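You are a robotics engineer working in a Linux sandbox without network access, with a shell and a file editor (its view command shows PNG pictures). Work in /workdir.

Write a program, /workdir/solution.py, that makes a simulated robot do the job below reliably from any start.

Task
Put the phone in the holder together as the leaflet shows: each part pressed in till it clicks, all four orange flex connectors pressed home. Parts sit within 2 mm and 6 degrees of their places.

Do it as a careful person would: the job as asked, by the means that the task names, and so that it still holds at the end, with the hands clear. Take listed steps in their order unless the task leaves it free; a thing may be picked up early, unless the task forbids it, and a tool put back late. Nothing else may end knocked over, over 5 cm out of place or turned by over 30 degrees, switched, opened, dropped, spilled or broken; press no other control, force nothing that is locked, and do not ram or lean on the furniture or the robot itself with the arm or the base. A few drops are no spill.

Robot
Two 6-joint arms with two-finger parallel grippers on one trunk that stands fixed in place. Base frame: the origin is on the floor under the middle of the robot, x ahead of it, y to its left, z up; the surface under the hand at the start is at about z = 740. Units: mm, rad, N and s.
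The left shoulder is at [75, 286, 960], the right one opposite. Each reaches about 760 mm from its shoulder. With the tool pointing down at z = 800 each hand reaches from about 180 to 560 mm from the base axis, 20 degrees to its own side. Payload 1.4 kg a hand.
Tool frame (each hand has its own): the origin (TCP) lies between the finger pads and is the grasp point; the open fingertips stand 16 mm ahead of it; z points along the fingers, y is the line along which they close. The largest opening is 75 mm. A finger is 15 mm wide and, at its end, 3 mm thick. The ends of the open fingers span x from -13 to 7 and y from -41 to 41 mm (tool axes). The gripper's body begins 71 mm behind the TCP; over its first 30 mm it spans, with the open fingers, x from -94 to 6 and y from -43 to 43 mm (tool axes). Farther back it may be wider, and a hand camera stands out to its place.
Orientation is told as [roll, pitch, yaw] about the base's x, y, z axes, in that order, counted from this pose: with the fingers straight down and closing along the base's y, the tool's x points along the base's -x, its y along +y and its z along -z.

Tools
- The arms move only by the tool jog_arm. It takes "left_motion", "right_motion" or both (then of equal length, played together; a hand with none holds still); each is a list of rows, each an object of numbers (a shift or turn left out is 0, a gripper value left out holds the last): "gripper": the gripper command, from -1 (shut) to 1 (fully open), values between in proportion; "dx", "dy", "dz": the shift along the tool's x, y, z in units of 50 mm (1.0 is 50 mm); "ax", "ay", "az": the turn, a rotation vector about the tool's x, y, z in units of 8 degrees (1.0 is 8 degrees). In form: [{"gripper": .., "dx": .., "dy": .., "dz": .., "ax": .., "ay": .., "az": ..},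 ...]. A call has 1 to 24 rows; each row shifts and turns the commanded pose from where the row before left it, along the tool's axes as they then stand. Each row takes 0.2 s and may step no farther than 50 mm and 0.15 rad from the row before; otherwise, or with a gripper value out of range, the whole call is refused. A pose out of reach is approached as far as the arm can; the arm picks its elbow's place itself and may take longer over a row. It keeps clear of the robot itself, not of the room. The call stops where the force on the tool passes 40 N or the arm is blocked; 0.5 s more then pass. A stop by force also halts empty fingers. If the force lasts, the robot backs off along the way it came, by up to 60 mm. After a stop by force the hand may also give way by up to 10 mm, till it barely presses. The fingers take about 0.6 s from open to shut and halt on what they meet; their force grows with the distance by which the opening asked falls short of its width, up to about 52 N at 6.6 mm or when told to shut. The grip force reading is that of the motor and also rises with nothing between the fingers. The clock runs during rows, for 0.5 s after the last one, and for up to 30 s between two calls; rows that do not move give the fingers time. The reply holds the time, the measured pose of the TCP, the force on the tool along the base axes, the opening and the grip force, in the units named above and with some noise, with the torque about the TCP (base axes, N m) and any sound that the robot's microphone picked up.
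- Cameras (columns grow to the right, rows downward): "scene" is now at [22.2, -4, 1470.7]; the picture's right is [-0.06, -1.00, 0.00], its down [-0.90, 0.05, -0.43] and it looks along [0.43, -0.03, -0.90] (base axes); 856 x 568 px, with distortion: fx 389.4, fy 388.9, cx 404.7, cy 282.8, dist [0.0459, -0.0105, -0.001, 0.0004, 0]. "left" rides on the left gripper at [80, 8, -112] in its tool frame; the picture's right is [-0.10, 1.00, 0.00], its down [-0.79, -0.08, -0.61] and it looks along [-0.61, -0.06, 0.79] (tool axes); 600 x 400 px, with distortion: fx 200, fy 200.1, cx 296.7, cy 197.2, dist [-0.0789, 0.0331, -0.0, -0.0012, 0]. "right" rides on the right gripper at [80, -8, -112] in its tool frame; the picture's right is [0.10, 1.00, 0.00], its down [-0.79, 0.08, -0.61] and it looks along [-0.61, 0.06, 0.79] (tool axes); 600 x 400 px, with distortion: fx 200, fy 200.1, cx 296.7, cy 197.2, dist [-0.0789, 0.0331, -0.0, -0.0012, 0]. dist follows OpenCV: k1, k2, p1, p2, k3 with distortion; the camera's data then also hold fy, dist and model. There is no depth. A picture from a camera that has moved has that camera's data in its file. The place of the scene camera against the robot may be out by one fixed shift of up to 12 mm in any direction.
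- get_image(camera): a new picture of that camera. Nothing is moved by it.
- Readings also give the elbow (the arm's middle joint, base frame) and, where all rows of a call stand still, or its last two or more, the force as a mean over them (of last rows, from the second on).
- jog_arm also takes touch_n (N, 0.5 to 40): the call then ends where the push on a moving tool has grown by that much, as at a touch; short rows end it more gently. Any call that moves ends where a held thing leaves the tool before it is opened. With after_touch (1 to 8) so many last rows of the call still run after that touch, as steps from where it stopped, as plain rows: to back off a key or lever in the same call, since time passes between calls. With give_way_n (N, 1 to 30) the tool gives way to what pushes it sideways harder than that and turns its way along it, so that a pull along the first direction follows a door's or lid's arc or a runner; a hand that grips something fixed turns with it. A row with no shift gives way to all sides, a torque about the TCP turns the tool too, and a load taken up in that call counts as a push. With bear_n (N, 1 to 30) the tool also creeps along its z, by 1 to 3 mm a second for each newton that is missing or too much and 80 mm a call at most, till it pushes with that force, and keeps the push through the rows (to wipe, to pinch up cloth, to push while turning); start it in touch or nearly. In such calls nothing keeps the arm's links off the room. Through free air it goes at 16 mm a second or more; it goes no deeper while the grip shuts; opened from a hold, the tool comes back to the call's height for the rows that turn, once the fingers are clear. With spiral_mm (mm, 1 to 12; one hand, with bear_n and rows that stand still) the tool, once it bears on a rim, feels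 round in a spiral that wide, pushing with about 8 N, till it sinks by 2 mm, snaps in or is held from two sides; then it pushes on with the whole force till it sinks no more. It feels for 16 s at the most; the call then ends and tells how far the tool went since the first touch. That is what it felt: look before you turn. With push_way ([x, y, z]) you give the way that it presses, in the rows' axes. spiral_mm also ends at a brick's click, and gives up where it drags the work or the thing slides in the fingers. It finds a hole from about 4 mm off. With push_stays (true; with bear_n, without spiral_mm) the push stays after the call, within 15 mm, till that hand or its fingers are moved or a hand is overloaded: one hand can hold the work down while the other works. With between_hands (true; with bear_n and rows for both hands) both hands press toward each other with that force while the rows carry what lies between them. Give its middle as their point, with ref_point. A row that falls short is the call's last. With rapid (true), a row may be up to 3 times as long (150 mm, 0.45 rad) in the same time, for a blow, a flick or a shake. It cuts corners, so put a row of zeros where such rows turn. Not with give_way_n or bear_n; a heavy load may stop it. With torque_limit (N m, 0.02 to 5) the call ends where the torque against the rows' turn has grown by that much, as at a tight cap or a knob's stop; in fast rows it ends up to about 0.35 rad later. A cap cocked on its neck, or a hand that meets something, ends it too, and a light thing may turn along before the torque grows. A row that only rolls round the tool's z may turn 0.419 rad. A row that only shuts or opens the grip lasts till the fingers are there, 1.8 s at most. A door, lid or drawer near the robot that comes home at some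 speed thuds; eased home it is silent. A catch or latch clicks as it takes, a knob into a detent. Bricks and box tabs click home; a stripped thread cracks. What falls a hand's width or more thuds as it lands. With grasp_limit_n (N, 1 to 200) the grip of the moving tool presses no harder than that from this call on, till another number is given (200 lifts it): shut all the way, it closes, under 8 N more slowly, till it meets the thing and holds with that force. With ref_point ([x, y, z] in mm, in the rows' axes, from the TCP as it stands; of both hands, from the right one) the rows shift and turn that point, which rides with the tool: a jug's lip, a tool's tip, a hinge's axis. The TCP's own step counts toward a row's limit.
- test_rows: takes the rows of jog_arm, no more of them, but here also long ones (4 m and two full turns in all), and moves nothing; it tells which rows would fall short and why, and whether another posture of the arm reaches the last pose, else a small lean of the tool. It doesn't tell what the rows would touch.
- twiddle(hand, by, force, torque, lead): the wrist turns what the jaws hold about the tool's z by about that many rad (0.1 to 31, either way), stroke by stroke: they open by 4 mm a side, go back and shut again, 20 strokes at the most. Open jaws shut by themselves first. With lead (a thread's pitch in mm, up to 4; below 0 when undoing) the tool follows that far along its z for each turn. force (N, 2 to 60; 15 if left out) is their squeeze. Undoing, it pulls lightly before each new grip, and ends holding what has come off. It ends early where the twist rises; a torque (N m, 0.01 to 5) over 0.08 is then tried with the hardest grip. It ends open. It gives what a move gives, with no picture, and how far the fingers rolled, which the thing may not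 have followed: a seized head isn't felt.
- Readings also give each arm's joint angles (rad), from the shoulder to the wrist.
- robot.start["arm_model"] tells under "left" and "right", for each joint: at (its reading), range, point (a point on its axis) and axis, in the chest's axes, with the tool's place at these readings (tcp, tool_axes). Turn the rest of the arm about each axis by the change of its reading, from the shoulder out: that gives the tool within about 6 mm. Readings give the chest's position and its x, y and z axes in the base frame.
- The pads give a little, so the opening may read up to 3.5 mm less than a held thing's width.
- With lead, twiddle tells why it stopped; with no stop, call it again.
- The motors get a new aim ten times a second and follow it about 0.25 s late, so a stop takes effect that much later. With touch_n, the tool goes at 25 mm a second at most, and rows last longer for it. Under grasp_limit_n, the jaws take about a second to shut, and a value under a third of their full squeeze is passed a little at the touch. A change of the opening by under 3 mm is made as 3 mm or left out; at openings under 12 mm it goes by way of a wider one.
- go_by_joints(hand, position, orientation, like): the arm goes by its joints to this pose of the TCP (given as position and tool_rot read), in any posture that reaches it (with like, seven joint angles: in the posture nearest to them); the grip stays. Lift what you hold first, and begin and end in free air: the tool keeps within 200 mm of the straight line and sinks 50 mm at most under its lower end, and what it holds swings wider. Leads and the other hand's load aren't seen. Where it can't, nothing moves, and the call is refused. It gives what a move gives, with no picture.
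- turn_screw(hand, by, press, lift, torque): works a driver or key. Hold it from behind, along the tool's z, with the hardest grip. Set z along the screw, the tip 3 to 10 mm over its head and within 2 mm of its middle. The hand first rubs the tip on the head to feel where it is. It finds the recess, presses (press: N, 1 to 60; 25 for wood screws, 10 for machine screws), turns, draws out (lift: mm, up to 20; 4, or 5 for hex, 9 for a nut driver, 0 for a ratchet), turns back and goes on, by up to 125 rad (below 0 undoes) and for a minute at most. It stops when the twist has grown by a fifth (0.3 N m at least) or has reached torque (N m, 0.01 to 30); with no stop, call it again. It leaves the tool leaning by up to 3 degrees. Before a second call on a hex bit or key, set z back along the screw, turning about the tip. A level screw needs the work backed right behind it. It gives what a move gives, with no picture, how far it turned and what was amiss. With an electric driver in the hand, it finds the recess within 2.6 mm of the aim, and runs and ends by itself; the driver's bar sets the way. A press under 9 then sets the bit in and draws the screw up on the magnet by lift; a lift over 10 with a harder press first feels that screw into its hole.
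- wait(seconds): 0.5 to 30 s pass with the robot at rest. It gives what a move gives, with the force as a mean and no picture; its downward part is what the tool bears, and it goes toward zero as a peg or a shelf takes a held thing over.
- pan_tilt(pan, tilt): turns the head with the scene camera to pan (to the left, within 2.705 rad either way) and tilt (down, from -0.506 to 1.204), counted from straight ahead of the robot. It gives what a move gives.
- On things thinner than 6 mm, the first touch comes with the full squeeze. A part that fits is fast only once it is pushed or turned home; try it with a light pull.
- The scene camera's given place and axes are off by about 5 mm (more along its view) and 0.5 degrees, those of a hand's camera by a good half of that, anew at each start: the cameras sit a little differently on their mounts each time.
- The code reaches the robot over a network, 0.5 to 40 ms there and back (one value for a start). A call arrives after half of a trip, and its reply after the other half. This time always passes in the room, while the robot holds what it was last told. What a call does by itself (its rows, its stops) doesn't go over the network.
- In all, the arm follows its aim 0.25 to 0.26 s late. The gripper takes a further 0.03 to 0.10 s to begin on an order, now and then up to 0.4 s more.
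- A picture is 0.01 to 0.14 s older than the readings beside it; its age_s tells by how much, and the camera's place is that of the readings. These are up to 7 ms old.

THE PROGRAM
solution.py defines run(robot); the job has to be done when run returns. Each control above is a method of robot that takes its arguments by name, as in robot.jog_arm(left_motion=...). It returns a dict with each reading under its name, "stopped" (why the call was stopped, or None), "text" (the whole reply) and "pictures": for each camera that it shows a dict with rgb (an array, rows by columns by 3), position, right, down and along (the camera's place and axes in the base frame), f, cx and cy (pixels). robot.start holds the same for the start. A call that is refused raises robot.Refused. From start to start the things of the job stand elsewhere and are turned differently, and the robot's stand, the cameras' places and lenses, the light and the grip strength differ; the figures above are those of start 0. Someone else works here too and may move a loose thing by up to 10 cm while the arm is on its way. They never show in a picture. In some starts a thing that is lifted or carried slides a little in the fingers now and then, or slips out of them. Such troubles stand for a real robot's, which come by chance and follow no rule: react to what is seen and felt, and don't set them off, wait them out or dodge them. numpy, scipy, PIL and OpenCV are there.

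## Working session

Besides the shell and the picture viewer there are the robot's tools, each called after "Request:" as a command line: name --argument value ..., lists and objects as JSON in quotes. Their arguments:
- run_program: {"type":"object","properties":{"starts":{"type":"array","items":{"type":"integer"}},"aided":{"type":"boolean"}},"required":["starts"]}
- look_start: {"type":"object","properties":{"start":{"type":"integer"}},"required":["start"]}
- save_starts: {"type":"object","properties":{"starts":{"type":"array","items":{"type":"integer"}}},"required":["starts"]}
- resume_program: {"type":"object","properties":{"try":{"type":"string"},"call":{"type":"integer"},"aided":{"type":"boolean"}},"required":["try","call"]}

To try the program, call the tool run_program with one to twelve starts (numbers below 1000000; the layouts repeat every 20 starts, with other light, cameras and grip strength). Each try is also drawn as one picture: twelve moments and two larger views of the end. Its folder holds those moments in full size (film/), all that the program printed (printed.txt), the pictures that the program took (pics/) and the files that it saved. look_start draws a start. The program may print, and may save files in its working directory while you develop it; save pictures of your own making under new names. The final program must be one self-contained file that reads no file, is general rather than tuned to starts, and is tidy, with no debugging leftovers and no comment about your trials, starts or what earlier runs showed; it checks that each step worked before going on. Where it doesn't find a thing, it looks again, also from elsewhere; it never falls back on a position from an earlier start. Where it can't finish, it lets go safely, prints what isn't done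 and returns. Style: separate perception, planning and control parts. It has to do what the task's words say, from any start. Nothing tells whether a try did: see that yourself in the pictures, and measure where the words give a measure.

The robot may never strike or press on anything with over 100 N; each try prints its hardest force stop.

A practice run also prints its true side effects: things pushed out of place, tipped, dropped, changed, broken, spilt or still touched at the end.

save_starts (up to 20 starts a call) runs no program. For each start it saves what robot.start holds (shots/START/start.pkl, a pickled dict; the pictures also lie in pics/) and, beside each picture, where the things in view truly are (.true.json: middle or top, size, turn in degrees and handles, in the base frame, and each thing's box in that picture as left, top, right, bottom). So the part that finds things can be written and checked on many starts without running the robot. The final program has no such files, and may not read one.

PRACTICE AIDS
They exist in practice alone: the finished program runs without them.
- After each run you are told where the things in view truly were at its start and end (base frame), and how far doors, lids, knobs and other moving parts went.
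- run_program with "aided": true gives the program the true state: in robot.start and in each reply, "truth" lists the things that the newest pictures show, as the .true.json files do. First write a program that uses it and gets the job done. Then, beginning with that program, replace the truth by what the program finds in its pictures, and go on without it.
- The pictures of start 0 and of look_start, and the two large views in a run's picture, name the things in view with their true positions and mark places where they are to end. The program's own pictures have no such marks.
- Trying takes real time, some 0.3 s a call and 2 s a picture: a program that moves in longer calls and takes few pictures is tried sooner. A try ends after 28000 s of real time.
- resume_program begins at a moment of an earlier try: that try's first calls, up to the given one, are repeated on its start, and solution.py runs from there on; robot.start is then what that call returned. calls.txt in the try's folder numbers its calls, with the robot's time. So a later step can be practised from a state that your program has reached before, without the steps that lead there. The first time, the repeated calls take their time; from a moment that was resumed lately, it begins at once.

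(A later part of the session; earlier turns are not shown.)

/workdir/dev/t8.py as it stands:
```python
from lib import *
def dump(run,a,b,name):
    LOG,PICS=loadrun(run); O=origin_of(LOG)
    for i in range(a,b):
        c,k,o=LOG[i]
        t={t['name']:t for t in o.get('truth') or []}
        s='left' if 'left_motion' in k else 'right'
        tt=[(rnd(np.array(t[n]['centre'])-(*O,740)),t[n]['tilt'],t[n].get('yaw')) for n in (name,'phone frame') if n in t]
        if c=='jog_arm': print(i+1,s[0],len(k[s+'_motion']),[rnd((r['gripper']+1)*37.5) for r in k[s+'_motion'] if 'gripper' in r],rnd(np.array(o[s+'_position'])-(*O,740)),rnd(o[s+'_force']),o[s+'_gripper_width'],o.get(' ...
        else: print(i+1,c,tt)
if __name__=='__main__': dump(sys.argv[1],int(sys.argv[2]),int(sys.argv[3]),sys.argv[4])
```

```bash
cd /workdir && awk '$1>=1700 && $1<=1900' runs/048_start565/notes.txt | cut -c1-170 | head -70; cd dev; python t8.py 048_start565 790 812 "earphone jack" | cut -c1-220
```

```text
1742 c787 p198 search vibration motor ['vibra'] [71.7 -150 3] False T[-77.7 148 17.5] y-9 t90/0
1742 c787 p198 FAILED vibration motor no way was found to grip the vibration motor and bring it to its seat
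1742 c787 p198 TROUBLE no way was found to grip the vibration motor and bring it to its seat
1758 c792 p199 hover earphone [-68.4 -222.9 3] [0 -0.1 0 -0.5] 0.89 T[0.4 -0.1 0] y1 t0/0
1769 c798 p199 grip r [-1 0 0.2] 11.1 12.0 lean -0.4 yaw 7.7 n 6
1773 c799 p199 >> stopped in row 17 (right hand): the force on the tool passed its limit at 42 N (the readings are from after the stop); the commanded pose is now the mea
1774 c800 p199 >> stopped in row 3 (right hand): the force on the tool passed its limit at 63 N (the readings are from after the stop); the commanded pose is now the meas
1774 c800 p199 TROUBLE the right arm stopped: stopped in row 3 (right hand): the force on the tool passed its limit at 63 N (the readings are from after the stop); the co
1778 c802 p199 >> stopped in row 3 (right hand): the force on the tool passed its limit at 48 N (the readings are from after the stop); the commanded pose is now the meas
1779 c803 p199 >> stopped in row 3 (right hand): the force on the tool passed its limit at 59 N (the readings are from after the stop); the commanded pose is now the meas
1781 c804 p199 >> stopped in row 3 (right hand): the force on the tool passed its limit at 60 N (the readings are from after the stop); the commanded pose is now the meas
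1782 c805 p199 >> stopped in row 3 (right hand): the force on the tool passed its limit at 61 N (the readings are from after the stop); the commanded pose is now the meas
1783 c806 p199 >> stopped in row 3 (right hand): the force on the tool passed its limit at 62 N (the readings are from after the stop); the commanded pose is now the meas
1785 c807 p199 >> stopped in row 3 (right hand): the force on the tool passed its limit at 48 N (the readings are from after the stop); the commanded pose is now the meas
1786 c808 p199 >> stopped in row 3 (right hand): the force on the tool passed its limit at 59 N (the readings are from after the stop); the commanded pose is now the meas
1786 c808 p199 TROUBLE the right arm stopped: stopped in row 3 (right hand): the force on the tool passed its limit at 59 N (the readings are from after the stop); the co
1789 c810 p199 >> stopped in row 3 (right hand): the force on the tool passed its limit at 46 N (the readings are from after the stop); the commanded pose is now the meas
1790 c811 p199 >> stopped in row 3 (right hand): the force on the tool passed its limit at 47 N (the readings are from after the stop); the commanded pose is now the meas
1791 c812 p199 >> stopped in row 3 (right hand): the force on the tool passed its limit at 51 N (the readings are from after the stop); the commanded pose is now the meas
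1792 c813 p199 >> stopped in row 3 (right hand): the force on the tool passed its limit at 60 N (the readings are from after the stop); the commanded pose is now the meas
1793 c814 p199 >> stopped in row 3 (right hand): the force on the tool passed its limit at 48 N (the readings are from after the stop); the commanded pose is now the meas
1794 c815 p199 >> stopped in row 3 (right hand): the force on the tool passed its limit at 47 N (the readings are from after the stop); the commanded pose is now the meas
1795 c816 p199 >> stopped in row 3 (right hand): the force on the tool passed its limit at 60 N (the readings are from after the stop); the commanded pose is now the meas
1795 c816 p199 TROUBLE the right arm stopped: stopped in row 3 (right hand): the force on the tool passed its limit at 60 N (the readings are from after the stop); the co
1798 c818 p199 >> stopped in row 3 (right hand): the force on the tool passed its limit at 47 N (the readings are from after the stop); the commanded pose is now the meas
1799 c819 p199 >> stopped in row 3 (right hand): the force on the tool passed its limit at 47 N (the readings are from after the stop); the commanded pose is now the meas
1800 c820 p199 >> stopped in row 3 (right hand): the force on the tool passed its limit at 47 N (the readings are from after the stop); the commanded pose is now the meas
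1802 c821 p199 >> stopped in row 3 (right hand): the force on the tool passed its limit at 47 N (the readings are from after the stop); the commanded pose is now the meas
1802 c822 p199 >> stopped in row 3 (right hand): the force on the tool passed its limit at 47 N (the readings are from after the stop); the commanded pose is now the meas
1804 c823 p199 >> stopped in row 3 (right hand): the force on the tool passed its limit at 47 N (the readings are from after the stop); the commanded pose is now the meas
1805 c824 p199 >> stopped in row 3 (right hand): the force on the tool passed its limit at 55 N (the readings are from after the stop); the commanded pose is now the meas
1805 c824 p199 TROUBLE the right arm stopped: stopped in row 3 (right hand): the force on the tool passed its limit at 55 N (the readings are from after the stop); the co
1808 c826 p199 >> stopped in row 3 (right hand): the force on the tool passed its limit at 55 N (the readings are from after the stop); the commanded pose is now the meas
1810 c827 p199 >> stopped in row 3 (right hand): the force on the tool passed its limit at 55 N (the readings are from after the stop); the commanded pose is now the meas
1811 c828 p199 >> stopped in row 3 (right hand): the force on the tool passed its limit at 56 N (the readings are from after the stop); the commanded pose is now the meas
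1812 c829 p199 >> stopped in row 3 (right hand): the force on the tool passed its limit at 44 N (the readings are from after the stop); the commanded pose is now the meas
1813 c830 p199 >> stopped in row 3 (right hand): the force on the tool passed its limit at 53 N (the readings are from after the stop); the commanded pose is now the meas
1814 c831 p199 >> stopped in row 3 (right hand): the force on the tool passed its limit at 61 N (the readings are from after the stop); the commanded pose is now the meas
1815 c832 p199 >> stopped in row 3 (right hand): the force on the tool passed its limit at 54 N (the readings are from after the stop); the commanded pose is now the meas
1815 c832 p199 TROUBLE the right arm stopped: stopped in row 3 (right hand): the force on the tool passed its limit at 54 N (the readings are from after the stop); the co
1818 c834 p199 >> stopped in row 3 (right hand): the force on the tool passed its limit at 64 N (the readings are from after the stop); the commanded pose is now the meas
1819 c835 p199 >> stopped in row 3 (right hand): the force on the tool passed its limit at 64 N (the readings are from after the stop); the commanded pose is now the meas
1820 c836 p199 >> stopped in row 3 (right hand): the force on the tool passed its limit at 46 N (the readings are from after the stop); the commanded pose is now the meas
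1820 c837 p199 >> right hand out of reach, approached as far as the arm can: row 1 (row 1: joint 5 at its end (1 is at the shoulder); short by 22.0 mm and 0.035 rad)
1822 c839 p199 >> stopped in row 1 (right hand): the force on the tool passed its limit at 50 N (the readings are from after the stop); the commanded pose is now the meas
1822 c839 p199 TROUBLE the right arm stopped: stopped in row 1 (right hand): the force on the tool passed its limit at 50 N (the readings are from after the stop); the co
1824 c841 p199 >> right hand out of reach, approached as far as the arm can: row 1 (row 1: joint 5 at its end (1 is at the shoulder); short by 44.0 mm and 0.035 rad)
1827 c843 p199 >> right hand out of reach, approached as far as the arm can: row 7 (row 7: joint 4 at its end (1 is at the shoulder); short by 5.0 mm and 0.087 rad)
1827 c843 p199 TROUBLE the right arm fell short
1831 c846 p199 >> right hand out of reach, approached as far as the arm can: row 6 (row 6: the arm can't take that pose from this posture; short by 3.0 mm and 0.052 rad)
1831 c846 p199 TROUBLE the right arm fell short
1835 c849 p199 >> right hand out of reach, approached as far as the arm can: row 8 (row 8: joint 4 at its end (1 is at the shoulder); short by 3.0 mm and 0.105 rad)
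1835 c849 p199 TROUBLE the right arm fell short
1852 c859 p202 search earphone jack ['earph'] [8.5 -110 0] False T[0.5 0 0] y-0 t0/0
1861 c863 p204 MARKS earphone jack 1.49 ['1.31', '1.68'] T[0.8 -0.1 0] y-0 t0/0
1872 c867 p205 hover earphone [8.6 -109.8 0] [0.4 0.1 0 0.4] 0.92 T[0.4 -0.2 0] y-0 t0/0
1878 c870 p205 grip l [0.5 0 -0.6] 5.5 6.0 lean 0.0 yaw -71.0 n 3
1882 c872 p206 held [-0.3 1 -0.9 -0.6 0.4 0.1] T[0.5 1.6 0.6] y-0 t0/0
1894 c880 p207 put earphone [0.3 -0.5 0] [0 0.5 -1.5] 0.92 T[0.4 0.2 1.1] y0 t0/0 1
791 r 8 [26] [-77.6, -223.5, 39] [-3.1, -3.3, 2.3] 27.0  [([-68, -223, 5], 0, -81.0)]
792 get_image [([-68, -223, 5], 0, -81.0)]
793 r 6 [21] [-73.6, -222.6, 25.4] [-0.2, -0.7, 2.8] 21.0  [([-68, -223, 5], 0, -81.0)]
794 r 8 [21] [-72.7, -220.9, 22.4] [0.5, -1.2, 3.2] 21.0  [([-68, -223, 5], 0, -81.0)]
795 r 8 [21] [-73.5, -220.5, 24.1] [0.8, -1.1, 2.9] 21.0  [([-68, -223, 5], 0, -81.0)]
796 r 8 [21] [-72.7, -220.3, 23.8] [1, -0.1, 3.6] 21.0  [([-68, -223, 5], 0, -81.0)]
797 r 1 [] [-73, -220.1, 22.6] [-0.8, -1.5, 3.2] 21.0  [([-68, -223, 5], 0, -81.0)]
798 r 1 [0] [-71, -219.5, 22.7] [-2.8, -2.5, 2.3] 11.1  [([-68, -222, 5], 1, -82.0)]
799 r 17 [] [6.6, -103, 33] [2.7, 3.6, 9.4] 11.1  [([9, -108, 15], 9, -88.0)]
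800 r 16 [] [7.8, -103.9, 32.8] [2.1, 2.8, 8.7] 11.1  [([9, -108, 15], 10, -87.0)]
801 r 1 [15.1] [8.2, -103.8, 34.7] [2.7, 3.3, 2.3] 15.1  [([10, -115, 2], 0, -88.0)]
802 r 5 [] [8.5, -104.4, 33.9] [-1.6, 0.3, 6.9] 15.0  [([10, -115, 2], 0, -88.0)]
803 r 5 [] [9, -104.6, 33.7] [-1, -1.1, 6.3] 15.0  [([10, -115, 2], 0, -88.0)]
804 r 5 [] [8.9, -103.8, 33.3] [0, 1.5, 9] 15.0  [([10, -115, 2], 0, -88.0)]
805 r 5 [] [9.2, -103.7, 33.3] [0.8, 1.3, 8.5] 15.0  [([10, -115, 2], 0, -88.0)]
806 r 5 [] [10, -104, 33.4] [0.7, -0.1, 7.4] 15.0  [([10, -115, 2], 0, -88.0)]
807 r 5 [] [10.3, -104.1, 33.1] [-4.1, -2.7, 8.5] 15.0  [([10, -115, 2], 0, -88.0)]
808 r 20 [75] [10.5, -104.3, 32.9] [2.4, 1.7, 8.5] 15.0  [([10, -115, 2], 0, -88.0)]
809 r 1 [19] [10.6, -105, 34.9] [5.9, 5.5, 2.3] 19.1  [([10, -115, 2], 0, -88.0)]
810 r 5 [] [11, -106.1, 33.2] [3, 3.2, 11.3] 19.1  [([10, -115, 2], 0, -88.0)]
811 r 5 [] [11.2, -106.1, 32.5] [-3.9, -2.7, 10.1] 19.1  [([10, -115, 2], 0, -88.0)]
812 r 5 [] [11.2, -106.1, 32.4] [3.9, 4, 11.5] 19.1  [([10, -115, 2], 0, -88.0)]
```

```bash
cd /workdir/dev && cat t8.py; cat lib.py | head -60; grep -n "^ *79[6-9]\|^ *80[0-3]" ../runs/048_start565/calls.txt | cut -c1-600
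```

```text
from lib import *
def dump(run,a,b,name):
    LOG,PICS=loadrun(run); O=origin_of(LOG)
    for i in range(a,b):
        c,k,o=LOG[i]
        t={t['name']:t for t in o.get('truth') or []}
        s='left' if 'left_motion' in k else 'right'
        tt=[(rnd(np.array(t[n]['centre'])-(*O,740)),t[n]['tilt'],t[n].get('yaw')) for n in (name,'phone frame') if n in t]
        if c=='jog_arm': print(i+1,s[0],len(k[s+'_motion']),[rnd((r['gripper']+1)*37.5) for r in k[s+'_motion'] if 'gripper' in r],rnd(np.array(o[s+'_position'])-(*O,740)),rnd(o[s+'_force']),o[s+'_gripper_width'],o.get('heard') or '',tt)
        else: print(i+1,c,tt)
if __name__=='__main__': dump(sys.argv[1],int(sys.argv[2]),int(sys.argv[3]),sys.argv[4])
import sys,pickle,time,glob,json,os
sys.path.insert(0,'/workdir/dev')
SRC=['a_head','a_model','a_place','b_render','c_align','d_arm']
for _f in SRC+sorted(os.path.basename(p)[:-3] for p in glob.glob('/workdir/src/[e-z]_*.py')):
    exec(compile(open(f'/workdir/src/{_f}.py').read(),f'/workdir/src/{_f}.py','exec'))
np.set_printoptions(linewidth=200,suppress=True)
def show(ims,path='/tmp/a.png',s=2,cols=1):
    H=max(p.shape[0] for p in ims); W=max(p.shape[1] for p in ims)
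    ims=[np.pad(p,((0,H+1-p.shape[0]),(0,W+1-p.shape[1]),(0,0))) for p in ims]
    ims+=[ims[0]*0]*(-len(ims)%cols)
    im=np.vstack([np.hstack(ims[i:i+cols]) for i in range(0,len(ims),cols)])
    cv2.imwrite(path,cv2.resize(np.uint8(np.clip(im,0,255))[...,::-1],None,fx=s,fy=s,interpolation=cv2.INTER_CUBIC))
def rnd(x,n=1):
    if isinstance(x,(list,tuple,np.ndarray)): return [rnd(a,n) for a in x]
    return x if isinstance(x,str) else (round(float(x),n) if round(float(x),n)%1 else int(round(float(x))))
def loadrun(r): return pickle.load(open(glob.glob(f'/workdir/runs/{r}*/log.pkl')[0],'rb'))
def view_of(P):
    v=View(*straighten(P['pic'],USABLE_ROWS,P['blur']),P['camera'],finger_faces(P['opening'],P['mount'])); v.opening=P['opening']; return v
def world_of(P):
    W=World()
    for n,a in P.get('flaps',{}).items(): W.connectors[n].angle=a
    for n,p in P['parts'].items(): W.parts[n].pose=p
    return W
def ortho(views,P,half,px,power=8):
    xs=np.arange(half[0],-half[0],-px); ys=np.arange(half[1],-half[1],-px); X,Y=np.meshgrid(xs,ys,indexing='ij')
    pts=apply(P,np.dstack([X,Y,0*X])); acc=0;Wt=1e-30
    for v in views:
        d=v.camera[:3,3]-P[:3,3]; dist=np.linalg.norm(d)
        if (inverse(v.camera)@P)[2,3]<20: continue
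        uv=np.float32(v.pixels(pts)); ok=cv2.remap(v.clear_of_fingers(1),uv[...,0],uv[...,1],cv2.INTER_LINEAR)>0.99
        w=ok*(100/dist*(d[2]/dist)**1.5)**power; acc=acc+w[...,None]*cv2.remap(v.image,uv[...,0],uv[...,1],cv2.INTER_CUBIC); Wt=Wt+w
    return acc/Wt[...,None]
def tick(im,half,px,step=5,gamma=1):
    im=np.uint8(255*(np.clip(im,0,255)/255)**gamma).copy(); h,w=im.shape[:2]
    for k in range(-int(half[0]),int(half[0])+1):
        v=int(round((half[0]-k)/px)); cv2.line(im,(0,v),(10 if k%step==0 else 4,v),(255,0,0) if k==0 else (255,255,0) if k%10==0 else (0,0,0))
    for k in range(-int(half[1]),int(half[1])+1):
        u=int(round((half[1]-k)/px)); cv2.line(im,(u,0),(u,10 if k%step==0 else 4),(255,0,0) if k==0 else (255,255,0) if k%10==0 else (0,0,0))
    return im
def tpose(t,O):
    return flat_pose(t['centre'][0]-O[0],t['centre'][1]-O[1],t['foot_top_z'][0]-740+('cover' in t['name']),math.radians(t['yaw']+90))
def origin_of(LOG,r=None):
    if LOG[-1][0]=='origin': return LOG[-1][2]['origin']
    return [(376,0),(526,100),(376,0),(376,100),(476,-50),(426,100),(376,150),(426,50),(376,100),(376,-50),(476,0),(476,100),(376,100),(476,50),(426,100),(476,50),(476,0),(426,50),(476,-50),(476,0)][int(r.split('start')[1])%20]
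796:796 1766.7 s jog_arm
797:797 1767.4 s jog_arm
798:798 1768.7 s jog_arm
799:799 1773.3 s jog_arm
800:800 1774.4 s jog_arm
801:801 1776.5 s jog_arm
802:802 1777.8 s jog_arm
803:803 1779.2 s jog_arm
```

```bash
cd /workdir && grep -n ">>" runs/048_start567/notes.txt | cut -c1-200 | head -30; cat dev/x6.py; cat dev/x2.py
```

```text
100:1820 c631 p163 >> stopped in row 8 (left hand): the held thing left the tool; the commanded pose is now the measured one
123:1986 c713 p179 >> stopped in row 22 (left hand): the force on the tool passed its limit at 40 N (the readings are from after the stop); the commanded pose is now the measured one
124:1987 c714 p179 >> stopped in row 3 (left hand): the force on the tool passed its limit at 48 N (the readings are from after the stop); the commanded pose is now the measured one
126:1990 c716 p179 >> stopped in row 3 (left hand): the force on the tool passed its limit at 47 N (the readings are from after the stop); the commanded pose is now the measured one
127:1992 c717 p179 >> stopped in row 3 (left hand): the force on the tool passed its limit at 47 N (the readings are from after the stop); the commanded pose is now the measured one
128:1993 c718 p179 >> stopped in row 3 (left hand): the force on the tool passed its limit at 48 N (the readings are from after the stop); the commanded pose is now the measured one
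129:1994 c719 p179 >> stopped in row 3 (left hand): the force on the tool passed its limit at 55 N (the readings are from after the stop); the commanded pose is now the measured one
130:1995 c720 p179 >> stopped in row 3 (left hand): the force on the tool passed its limit at 47 N (the readings are from after the stop); the commanded pose is now the measured one
131:1996 c721 p179 >> stopped in row 3 (left hand): the force on the tool passed its limit at 52 N (the readings are from after the stop); the commanded pose is now the measured one
132:1997 c722 p179 >> stopped in row 3 (left hand): the force on the tool passed its limit at 60 N (the readings are from after the stop); the commanded pose is now the measured one
134:1998 c724 p179 >> stopped in row 3 (left hand): the force on the tool passed its limit at 48 N (the readings are from after the stop); the commanded pose is now the measured one
135:1999 c725 p179 >> stopped in row 3 (left hand): the force on the tool passed its limit at 55 N (the readings are from after the stop); the commanded pose is now the measured one
136:2000 c726 p179 >> stopped in row 3 (left hand): the force on the tool passed its limit at 63 N (the readings are from after the stop); the commanded pose is now the measured one
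137:2001 c727 p179 >> stopped in row 3 (left hand): the force on the tool passed its limit at 47 N (the readings are from after the stop); the commanded pose is now the measured one
138:2002 c728 p179 >> stopped in row 3 (left hand): the force on the tool passed its limit at 46 N (the readings are from after the stop); the commanded pose is now the measured one
139:2003 c729 p179 >> left hand out of reach, approached as far as the arm can: row 1 (row 1: joint 4 at its end (1 is at the shoulder); short by 43.0 mm and 0.052 rad)
140:2005 c730 p179 >> left hand out of reach, approached as far as the arm can: row 3 (row 3: joint 4 at its end (1 is at the shoulder); short by 10.0 mm and 0.14 rad)
142:2006 c732 p179 >> left hand out of reach, approached as far as the arm can: row 1 (row 1: joint 4 at its end (1 is at the shoulder); short by 3.0 mm and 0.0 rad)
143:2007 c733 p179 >> left hand out of reach, approached as far as the arm can: row 1 (row 1: joint 4 at its end (1 is at the shoulder); short by 4.0 mm and 0.0 rad)
144:2008 c734 p179 >> left hand out of reach, approached as far as the arm can: row 1 (row 1: joint 4 at its end (1 is at the shoulder); short by 3.0 mm and 0.0 rad)
145:2009 c735 p179 >> left hand out of reach, approached as far as the arm can: row 1 (row 1: joint 4 at its end (1 is at the shoulder); short by 3.0 mm and 0.0 rad)
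146:2009 c736 p179 >> left hand out of reach, approached as far as the arm can: row 1 (row 1: joint 4 at its end (1 is at the shoulder); short by 3.0 mm and 0.0 rad)
147:2010 c737 p179 >> left hand out of reach, approached as far as the arm can: row 1 (row 1: joint 4 at its end (1 is at the shoulder); short by 4.0 mm and 0.0 rad)
148:2011 c738 p179 >> left hand out of reach, approached as far as the arm can: row 3 (row 3: joint 4 at its end (1 is at the shoulder); short by 8.0 mm and 0.122 rad)
150:2013 c740 p179 >> left hand out of reach, approached as far as the arm can: row 1 (row 1: joint 4 at its end (1 is at the shoulder); short by 4.0 mm and 0.0 rad)
151:2013 c741 p179 >> left hand out of reach, approached as far as the arm can: row 1 (row 1: joint 4 at its end (1 is at the shoulder); short by 3.0 mm and 0.0 rad)
152:2014 c742 p179 >> left hand out of reach, approached as far as the arm can: row 1 (row 1: joint 4 at its end (1 is at the shoulder); short by 4.0 mm and 0.0 rad)
153:2015 c743 p179 >> left hand out of reach, approached as far as the arm can: row 1 (row 1: joint 4 at its end (1 is at the shoulder); short by 3.0 mm and 0.0 rad)
154:2016 c744 p179 >> left hand out of reach, approached as far as the arm can: row 1 (row 1: joint 4 at its end (1 is at the shoulder); short by 3.0 mm and 0.0 rad)
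155:2016 c745 p179 >> left hand out of reach, approached as far as the arm can: row 1 (row 1: joint 4 at its end (1 is at the shoulder); short by 4.0 mm and 0.0 rad)
RNG=np.random.default_rng()
def stand(job,part,where):
    global LEANS
    W=job.world; keep=LEANS
    if part.pose is None: job.search(part)
    for _ in range(2):
        relief=Relief(W.bodies(part))
        LEANS=(0.76,-0.76)
        try: opts=[g for g in grasps(part,part.pose,relief) if not g.at_end and g.width>=part.size[:2].max()-0.1]
        finally: LEANS=keep
        best=None
        for g in sorted(opts,key=lambda g:g.cost):
            for arm in job.arms:
                pick=part.pose@inverse(g.hold)
                if strain(arm,pick)>2 or abs(yaw_of(pick@pose(axes=TOOL_DOWN)))>1.9: continue
                for yaw in RNG.permutation([0.2,0.9,-0.7,1.4,-1.3]):
                    tool=tool_pose(where,yaw,-g.lean); low=apply(tool@g.hold,part.box)[:,2].min()
                    tool=raised(tool,max(where[2]+0.6-low,relief.rise_needed(apply(tool,finger_points(g.width,g.width+5)))+0.6))
                    if strain(arm,tool)<2 and best is None: best=arm,g,tool
        if best is None: note('CANNOT STAND',part.name,loud=True); return
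        arm,g,tool=best
        job.go(arm,raised(part.pose@inverse(g.hold),HOVER),opening=max(g.opening,26)); confirm(W,part,job.look(arm))
        if part.pose is None: job.search(part); continue
        hold=job.pick_up(arm,part,g,False); part.lose(np.array(where))
        job.go(arm,raised(tool,8),stride=25); job.look(arm,held=[apply(hold,part.box*1.05)])
        arm.approach(tool,tolerance=0.8); arm.grip(max(13,g.width+5)); arm.leave(); arm.approach(raised(tool,HOVER)); arm.grip(40); job.look(arm)
        note('STOOD',part.name,np.array(where),tr(part.name),loud=True); return
_put=Job.put_down; SHIFTED=set()
def put_down(job,arm,part,hold,width,target,relief):
    if part.name not in SHIFTED and part.small and np.linalg.norm((target-part.seat)[:2,3])<1:
        SHIFTED.add(part.name); a=RNG.uniform(0,6.28); target=shifted(target,RNG.uniform(1.9,2.8)*np.array([math.cos(a),math.sin(a),0]))
    _put(job,arm,part,hold,width,target,relief)
Job.put_down=put_down
def assemble(job):
    job.get_bearings(); x=job.robot.origin
    plan={(376,0):{"earpiece":(5,-15,FLOOR),"vibration motor":(-85,-40,0),"brass shield":(-80,-200,MAT)},
          (376,100):{"light sensor":(-90,40,0),"tin shield":(-88,190,MAT),"earphone jack":(-80,-195,MAT)},
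          (426,100):{"selfie camera":(-88,190,MAT),"main camera":(-90,20,0),"vibration motor":(-5,0,FLOOR)},
          (426,50):{"earpiece":(-88,250,MAT),"copper shield":(-90,30,0),"loudspeaker":(-90,-50,0)}}.get(x,{})
    for name in ORDER[:13]:
        part=job.world.parts[name]
        if part.base and not part.base.done: continue
        try:
            if name in plan: SHIFTED.add(name); stand(job,part,plan[name])
        except Trouble: job.back_off()
        try: job.fit_in(part)
        except Trouble as t: note('FAILED',name,t,loud=True); job.back_off(); part.done=True; part.pose=None if not part.carrier else part.seat
Job.assemble=assemble
import pickle, time
LOG=[]; PICS=[]; EV=[]
LAYOUTS=[(376,0),(526,100),(376,100),(476,-50),(426,100),(376,150),(426,50),(376,-50),(476,0),(476,100),(476,50)]
def f1(a,n=1):
    if isinstance(a,(np.ndarray,float,np.floating)): return str(np.round(np.asarray(a,float),n).tolist()).replace(', ',' ').replace('.0 ',' ').replace('-0 ','0 ').replace('.0]',']')
    return str(a)
class Spy:
    def __init__(s,r):
        s.r=r; s.start=r.start; s.Refused=r.Refused; s.truth={t['name']:t for t in r.start.get('truth',[])}; s.clock=s.tilt=0; s.fresh=set(); s.origin=(0,0); s.out=open('notes.txt','w')
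    def __getattr__(s,n):
        def call(**kw):
            out=getattr(s.r,n)(**kw)
            if n=='get_image':
                s.pic=out['pictures'][kw['camera']]; s.fresh={t['name'] for t in out.get('truth') or []}
                for t in out.get('truth') or []: s.truth[t['name']]=t
                if kw['camera']=='scene' and s.truth and s.origin==(0,0): s.origin=max(LAYOUTS,key=lambda o:sum(np.hypot(t['centre'][0]-o[0]-p[0],t['centre'][1]-o[1]-p[1])<4 for t in s.truth.values() for p in POSTS.values()))
            for t in out.get('truth') or []:
                if t['name']=='phone frame' and abs(t['tilt']-s.tilt)>0.5: s.tilt=t['tilt']; note('FRAME',t['centre'],t['tilt'],loud=True)
            s.clock=out.get('clock',s.clock)
            LOG.append((n,kw,{k:v for k,v in out.items() if k not in('pictures','text')}))
            if n!='get_image':
                extra=[l for l in out['text'].split('\n') if not l.startswith(('clock','left_','right_','chest','head','truth','left joints','right joints','heard','stops so far'))]
                if extra: note('>>',' | '.join(extra)[:200],loud=True)
                if out.get('heard') and 'snap' not in str(out['heard']): note('HEARD',out['heard'],loud=True)
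            return out
        return call
def note(tag,*a,loud=False):
    line=' '.join([f'{SPY.clock:.0f} c{len(LOG)} p{len(PICS)-1}',tag,*map(f1,a)]); SPY.out.write(line+'\n'); SPY.out.flush()
    if loud: print(line[:160])
def tr(name,at=None):
    if name not in SPY.fresh: return 'T?'
    t=SPY.truth[name]; c=np.array(t['centre'],float)-(*SPY.origin,740)
    if at is None: return f"T {c[0]:.0f} {c[1]:.0f} {c[2]:.0f} y{t.get('yaw',-90)+90} t{t.get('tilt')} {t.get('now','')}"
    p=JOB.world.parts[name]; e=c-apply(at,(0,0,p.size[2]/2))
    return f"T{f1(e)} y{57.3*wrapped(math.radians(t['yaw']+90)-yaw_of(at),2*math.pi/min(p.turns,4)):.0f} t{t['tilt']}/{57.3*tilt_of(at):.0f}"
def wrap(owner,name):
    def deco(f):
        old=getattr(owner,name) if owner else globals()[name]
        new=lambda *a,**k: f(old,*a,**k)
        setattr(owner,name,new) if owner else globals().__setitem__(name,new)
    return deco
@wrap(Calibration,'learn')
def _(old,cal,slope,surprise,noise):
    SPY.surprise=surprise; old(cal,slope,surprise,noise)
@wrap(Job,'look')
def _(old,job,arm,held=(),view=None):
    v=old(job,arm,held,view); W=job.world; v.surprise=SPY.surprise; held=[h for h in held if len(h)==8]
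    PICS.append(dict(call=len(LOG),side=arm.side,pic=SPY.pic,camera=v.camera,mount=arm.mount,opening=v.opening,blur=arm.blur,joints=arm.joints,surprise=v.surprise,parts={n:p.pose for n,p in W.parts.items()},flaps={n:c.angle for n,c in W.connectors.items()},truth={n:SPY.truth[n] for n in SPY.fresh},tag=TAG[:],hold=HOLD[0] if len(held) else None))
    if len(held): note('held',v.surprise*LEVER,tr(TAG[1],arm.tool@HOLD[0]))
    elif np.abs(v.surprise*LEVER).max()>4 and TAG[0]!='cal': note('surprise',v.surprise*LEVER)
    return v
TAG=['cal','']; HOLD=[None]
@wrap(Job,'calibrate')
def _(old,job,arm):
    h=old(job,arm); note('touch',arm.side,h,arm.force,twist_between(arm.given_mount,arm.mount)*LEVER,arm.blur)
@wrap(Job,'search')
def _(old,job,part):
    TAG[:]='search',part.name; was={n for n,p in job.world.parts.items() if p.pose is not None}; again=part.surveyed
    old(job,part)
    if part.pose is None: note('NOT FOUND',part.name,loud=True)
    else: note('search',part.name,[n[:5] for n,p in job.world.parts.items() if p.pose is not None and n not in was],part.pose[:3,3],part.upside_down,tr(part.name,part.pose),loud=again)
@wrap(None,'marks_shown')
def _(old,world,part,views):
    m=old(world,part,views); note('MARKS',part.name,f'{m:.2f}',[f'{old(world,part,[v]):.2f}' for v in views],tr(part.name,part.pose),loud=True); return m
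@wrap(Job,'topple')
def _(old,job,part,spot):
    TAG[0]='pinch'; r=old(job,part,spot); note('PINCH',part.name,spot[:3,3],57*yaw_of(spot),r,tr(part.name),loud=True); return r
@wrap(Job,'lay_down')
def _(old,job,arm,part):
    note('LAY DOWN',part.name,arm.opening,loud=True); old(job,arm,part)
@wrap(Job,'turn_over')
def _(old,job,arm,part,hold,poses):
    note('SWING',part.name,arm.side,tip_of(poses[0]),tip_of(poses[-1]),57*yaw_of(poses[0]@pose(axes=TOOL_DOWN)),poses[0][:3,2],loud=True); n=len(LOG)
    try: old(job,arm,part,hold,poses)
    finally:
        for c,k,o in LOG[n:]:
            if c!='get_image':
                t=[t for t in o.get('truth') or [] if t['name']==part.name]
                note('  sw',len(k[arm.side+'_motion']),np.array(o[arm.side+'_position']),np.array(o[arm.side+'_force']),o[arm.side+'_gripper_width'],t and (t[0]['centre'],t[0]['tilt']))
@wrap(None,'confirm')
def _(old,world,part,view):
    before=part.pose; old(world,part,view)
    if part.pose is None: note('GONE',part.name,tr(part.name,before),loud=True)
    elif part.pose is before: note('TRUSTED',part.name,tr(part.name,before),loud=True)
    else: note('hover',part.name[:8],part.pose[:3,3],twist_between(before,part.pose)[[0,1,2,5]]*(1,1,1,57),f'{evidence(world,part,part.pose,[view])[1]:.2f}',tr(part.name,part.pose))
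@wrap(Job,'transfer')
def _(old,job,part):
    TAG[:]='hover',part.name; old(job,part)
@wrap(Job,'pick_up')
def _(old,job,arm,part,grasp,lightly):
    n=len(LOG); h=HOLD[0]=old(job,arm,part,grasp,lightly); R=grasp.hold
    note('grip',arm.side[0],(h-R)[:3,3],arm.opening,grasp.width,'lean',float(np.arcsin(R[0,2])),'yaw',57*yaw_of(arm.tool@pose(axes=TOOL_DOWN)),'n',len(LOG)-n); TAG[0]='held'; return h
@wrap(Job,'observe')
def _(old,job,arm,part,*expected):
    TAG[0]='put'; old(job,arm,part,*expected); expected=expected[0]; ref=part.seat if np.linalg.norm((expected-part.seat)[:2,3])<10 else expected
    d=lambda at:np.r_[(at-ref)[:2,3],57.3*wrapped(yaw_of(at)-yaw_of(ref),2*math.pi/part.turns)]
    PICS[-1]['expected']=expected
    if part.pose is None: note('NOT THERE',part.name,d(expected),tr(part.name,ref),loud=True)
    else: note('put',part.name[:8],d(expected),d(part.pose),f'{evidence(job.world,part,part.pose,part.views)[1]:.2f}',tr(part.name,ref),len(part.views),loud=ref is not expected and off_seat(part)>1)
@wrap(Job,'press')
def _(old,job,arm,gap,sway=0):
    n=len(LOG); z=tip_of(arm.tool); old(job,arm,gap,sway); r=arm.latched
    if r and TAG[1] in JOB.world.parts:
        p=JOB.world.parts[TAG[1]]
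        for t in LOG[-1][2].get('truth') or []:
            if t['name']==TAG[1]: FINAL[TAG[1]]=(np.zeros(3),57.3*wrapped(math.radians(t['yaw']+90),2*math.pi/min(4,p.turns)),t['tilt']-2)
    note('press',TAG[1][:8],r,arm.force,z,tip_of(arm.tool)-z,arm.side[0],f'{tilt_of(arm.tool@pose(axes=TOOL_DOWN)):.2f}','n',len(LOG)-n,loud=sway and (not r or any(len(c[1].get(arm.side+'_motion',()))>8 for c in LOG[n:]))); return r
@wrap(Job,'drag')
def _(old,job,part):
    n=len(LOG); old(job,part); note('drag',part.name,len(LOG)-n,loud=True)
@wrap(Job,'plug_in')
def _(old,job,flap):
    TAG[:]='flap',flap.name; old(job,flap)
    if flap.base and SPY.truth:
        job.park(job.active); SPY.pan_tilt(pan=0,tilt=0.54); SPY.get_image(camera='scene'); report()
def report():
    for n,p in JOB.world.parts.items():
        if n in SPY.fresh and p.done:
            t=SPY.truth[n]; e=np.array(t['centre'],float)-(*SPY.origin,740)-apply(p.seat,(0,0,p.size[2]/2)); y=57.3*wrapped(math.radians(t['yaw']+90),2*math.pi/min(4,p.turns))
            FINAL[n]=(e,y,t['tilt'])
FINAL={}
@wrap(None,'flap_angle')
def _(old,world,flap,view):
    a=old(world,flap,view); note('flap',flap.name[:8],float(a),tr(flap.name),loud=a>0.2); return a
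@wrap(None,'frame_shifts')
def _(old,world,view):
    s=old(world,view); t=SPY.truth.get('phone frame') if 'phone frame' in SPY.fresh else None
    if s[:,2].max()>2.4: note('SHIFTS',s[:,2].round(),s[:,:2].mean(0),t and (t['centre'],t['tilt'],t['yaw']),loud=True)
    return s
@wrap(Job,'back_off')
def _(old,job):
    import sys
    if sys.exc_info()[1]: note('TROUBLE',sys.exc_info()[1],loud=True)
    old(job)
_init=Job.__init__
def init(job,robot):
    global JOB; JOB=job; _init(job,robot)
Job.__init__=init
_run=run
def run(robot):
    global SPY; SPY=Spy(robot); t=time.time()
    try:
        _run(SPY)
        SPY.get_image(camera='scene'); W=JOB.world; report()
        if SPY.truth: note('FINAL unseen',[n[:5] for n in W.parts if n not in FINAL],*[f'{n[:5]} {f1(e)} y{y:.0f} t{t}' for n,(e,y,t) in FINAL.items() if np.abs(e).max()>1.3 or abs(y)>2.5 or t>1],loud=True)
        print('done',sum(p.done for p in W.parts.values()),sum(c.done for c in W.connectors.values()),'clock',round(SPY.clock),'calls',len(LOG),'pics',len(PICS),'real',round(time.time()-t),'cpu',round(time.process_time()))
    finally:
        LOG.append(('origin',{},{'origin':SPY.origin})); pickle.dump((LOG,PICS),open('log.pkl','wb'))
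```

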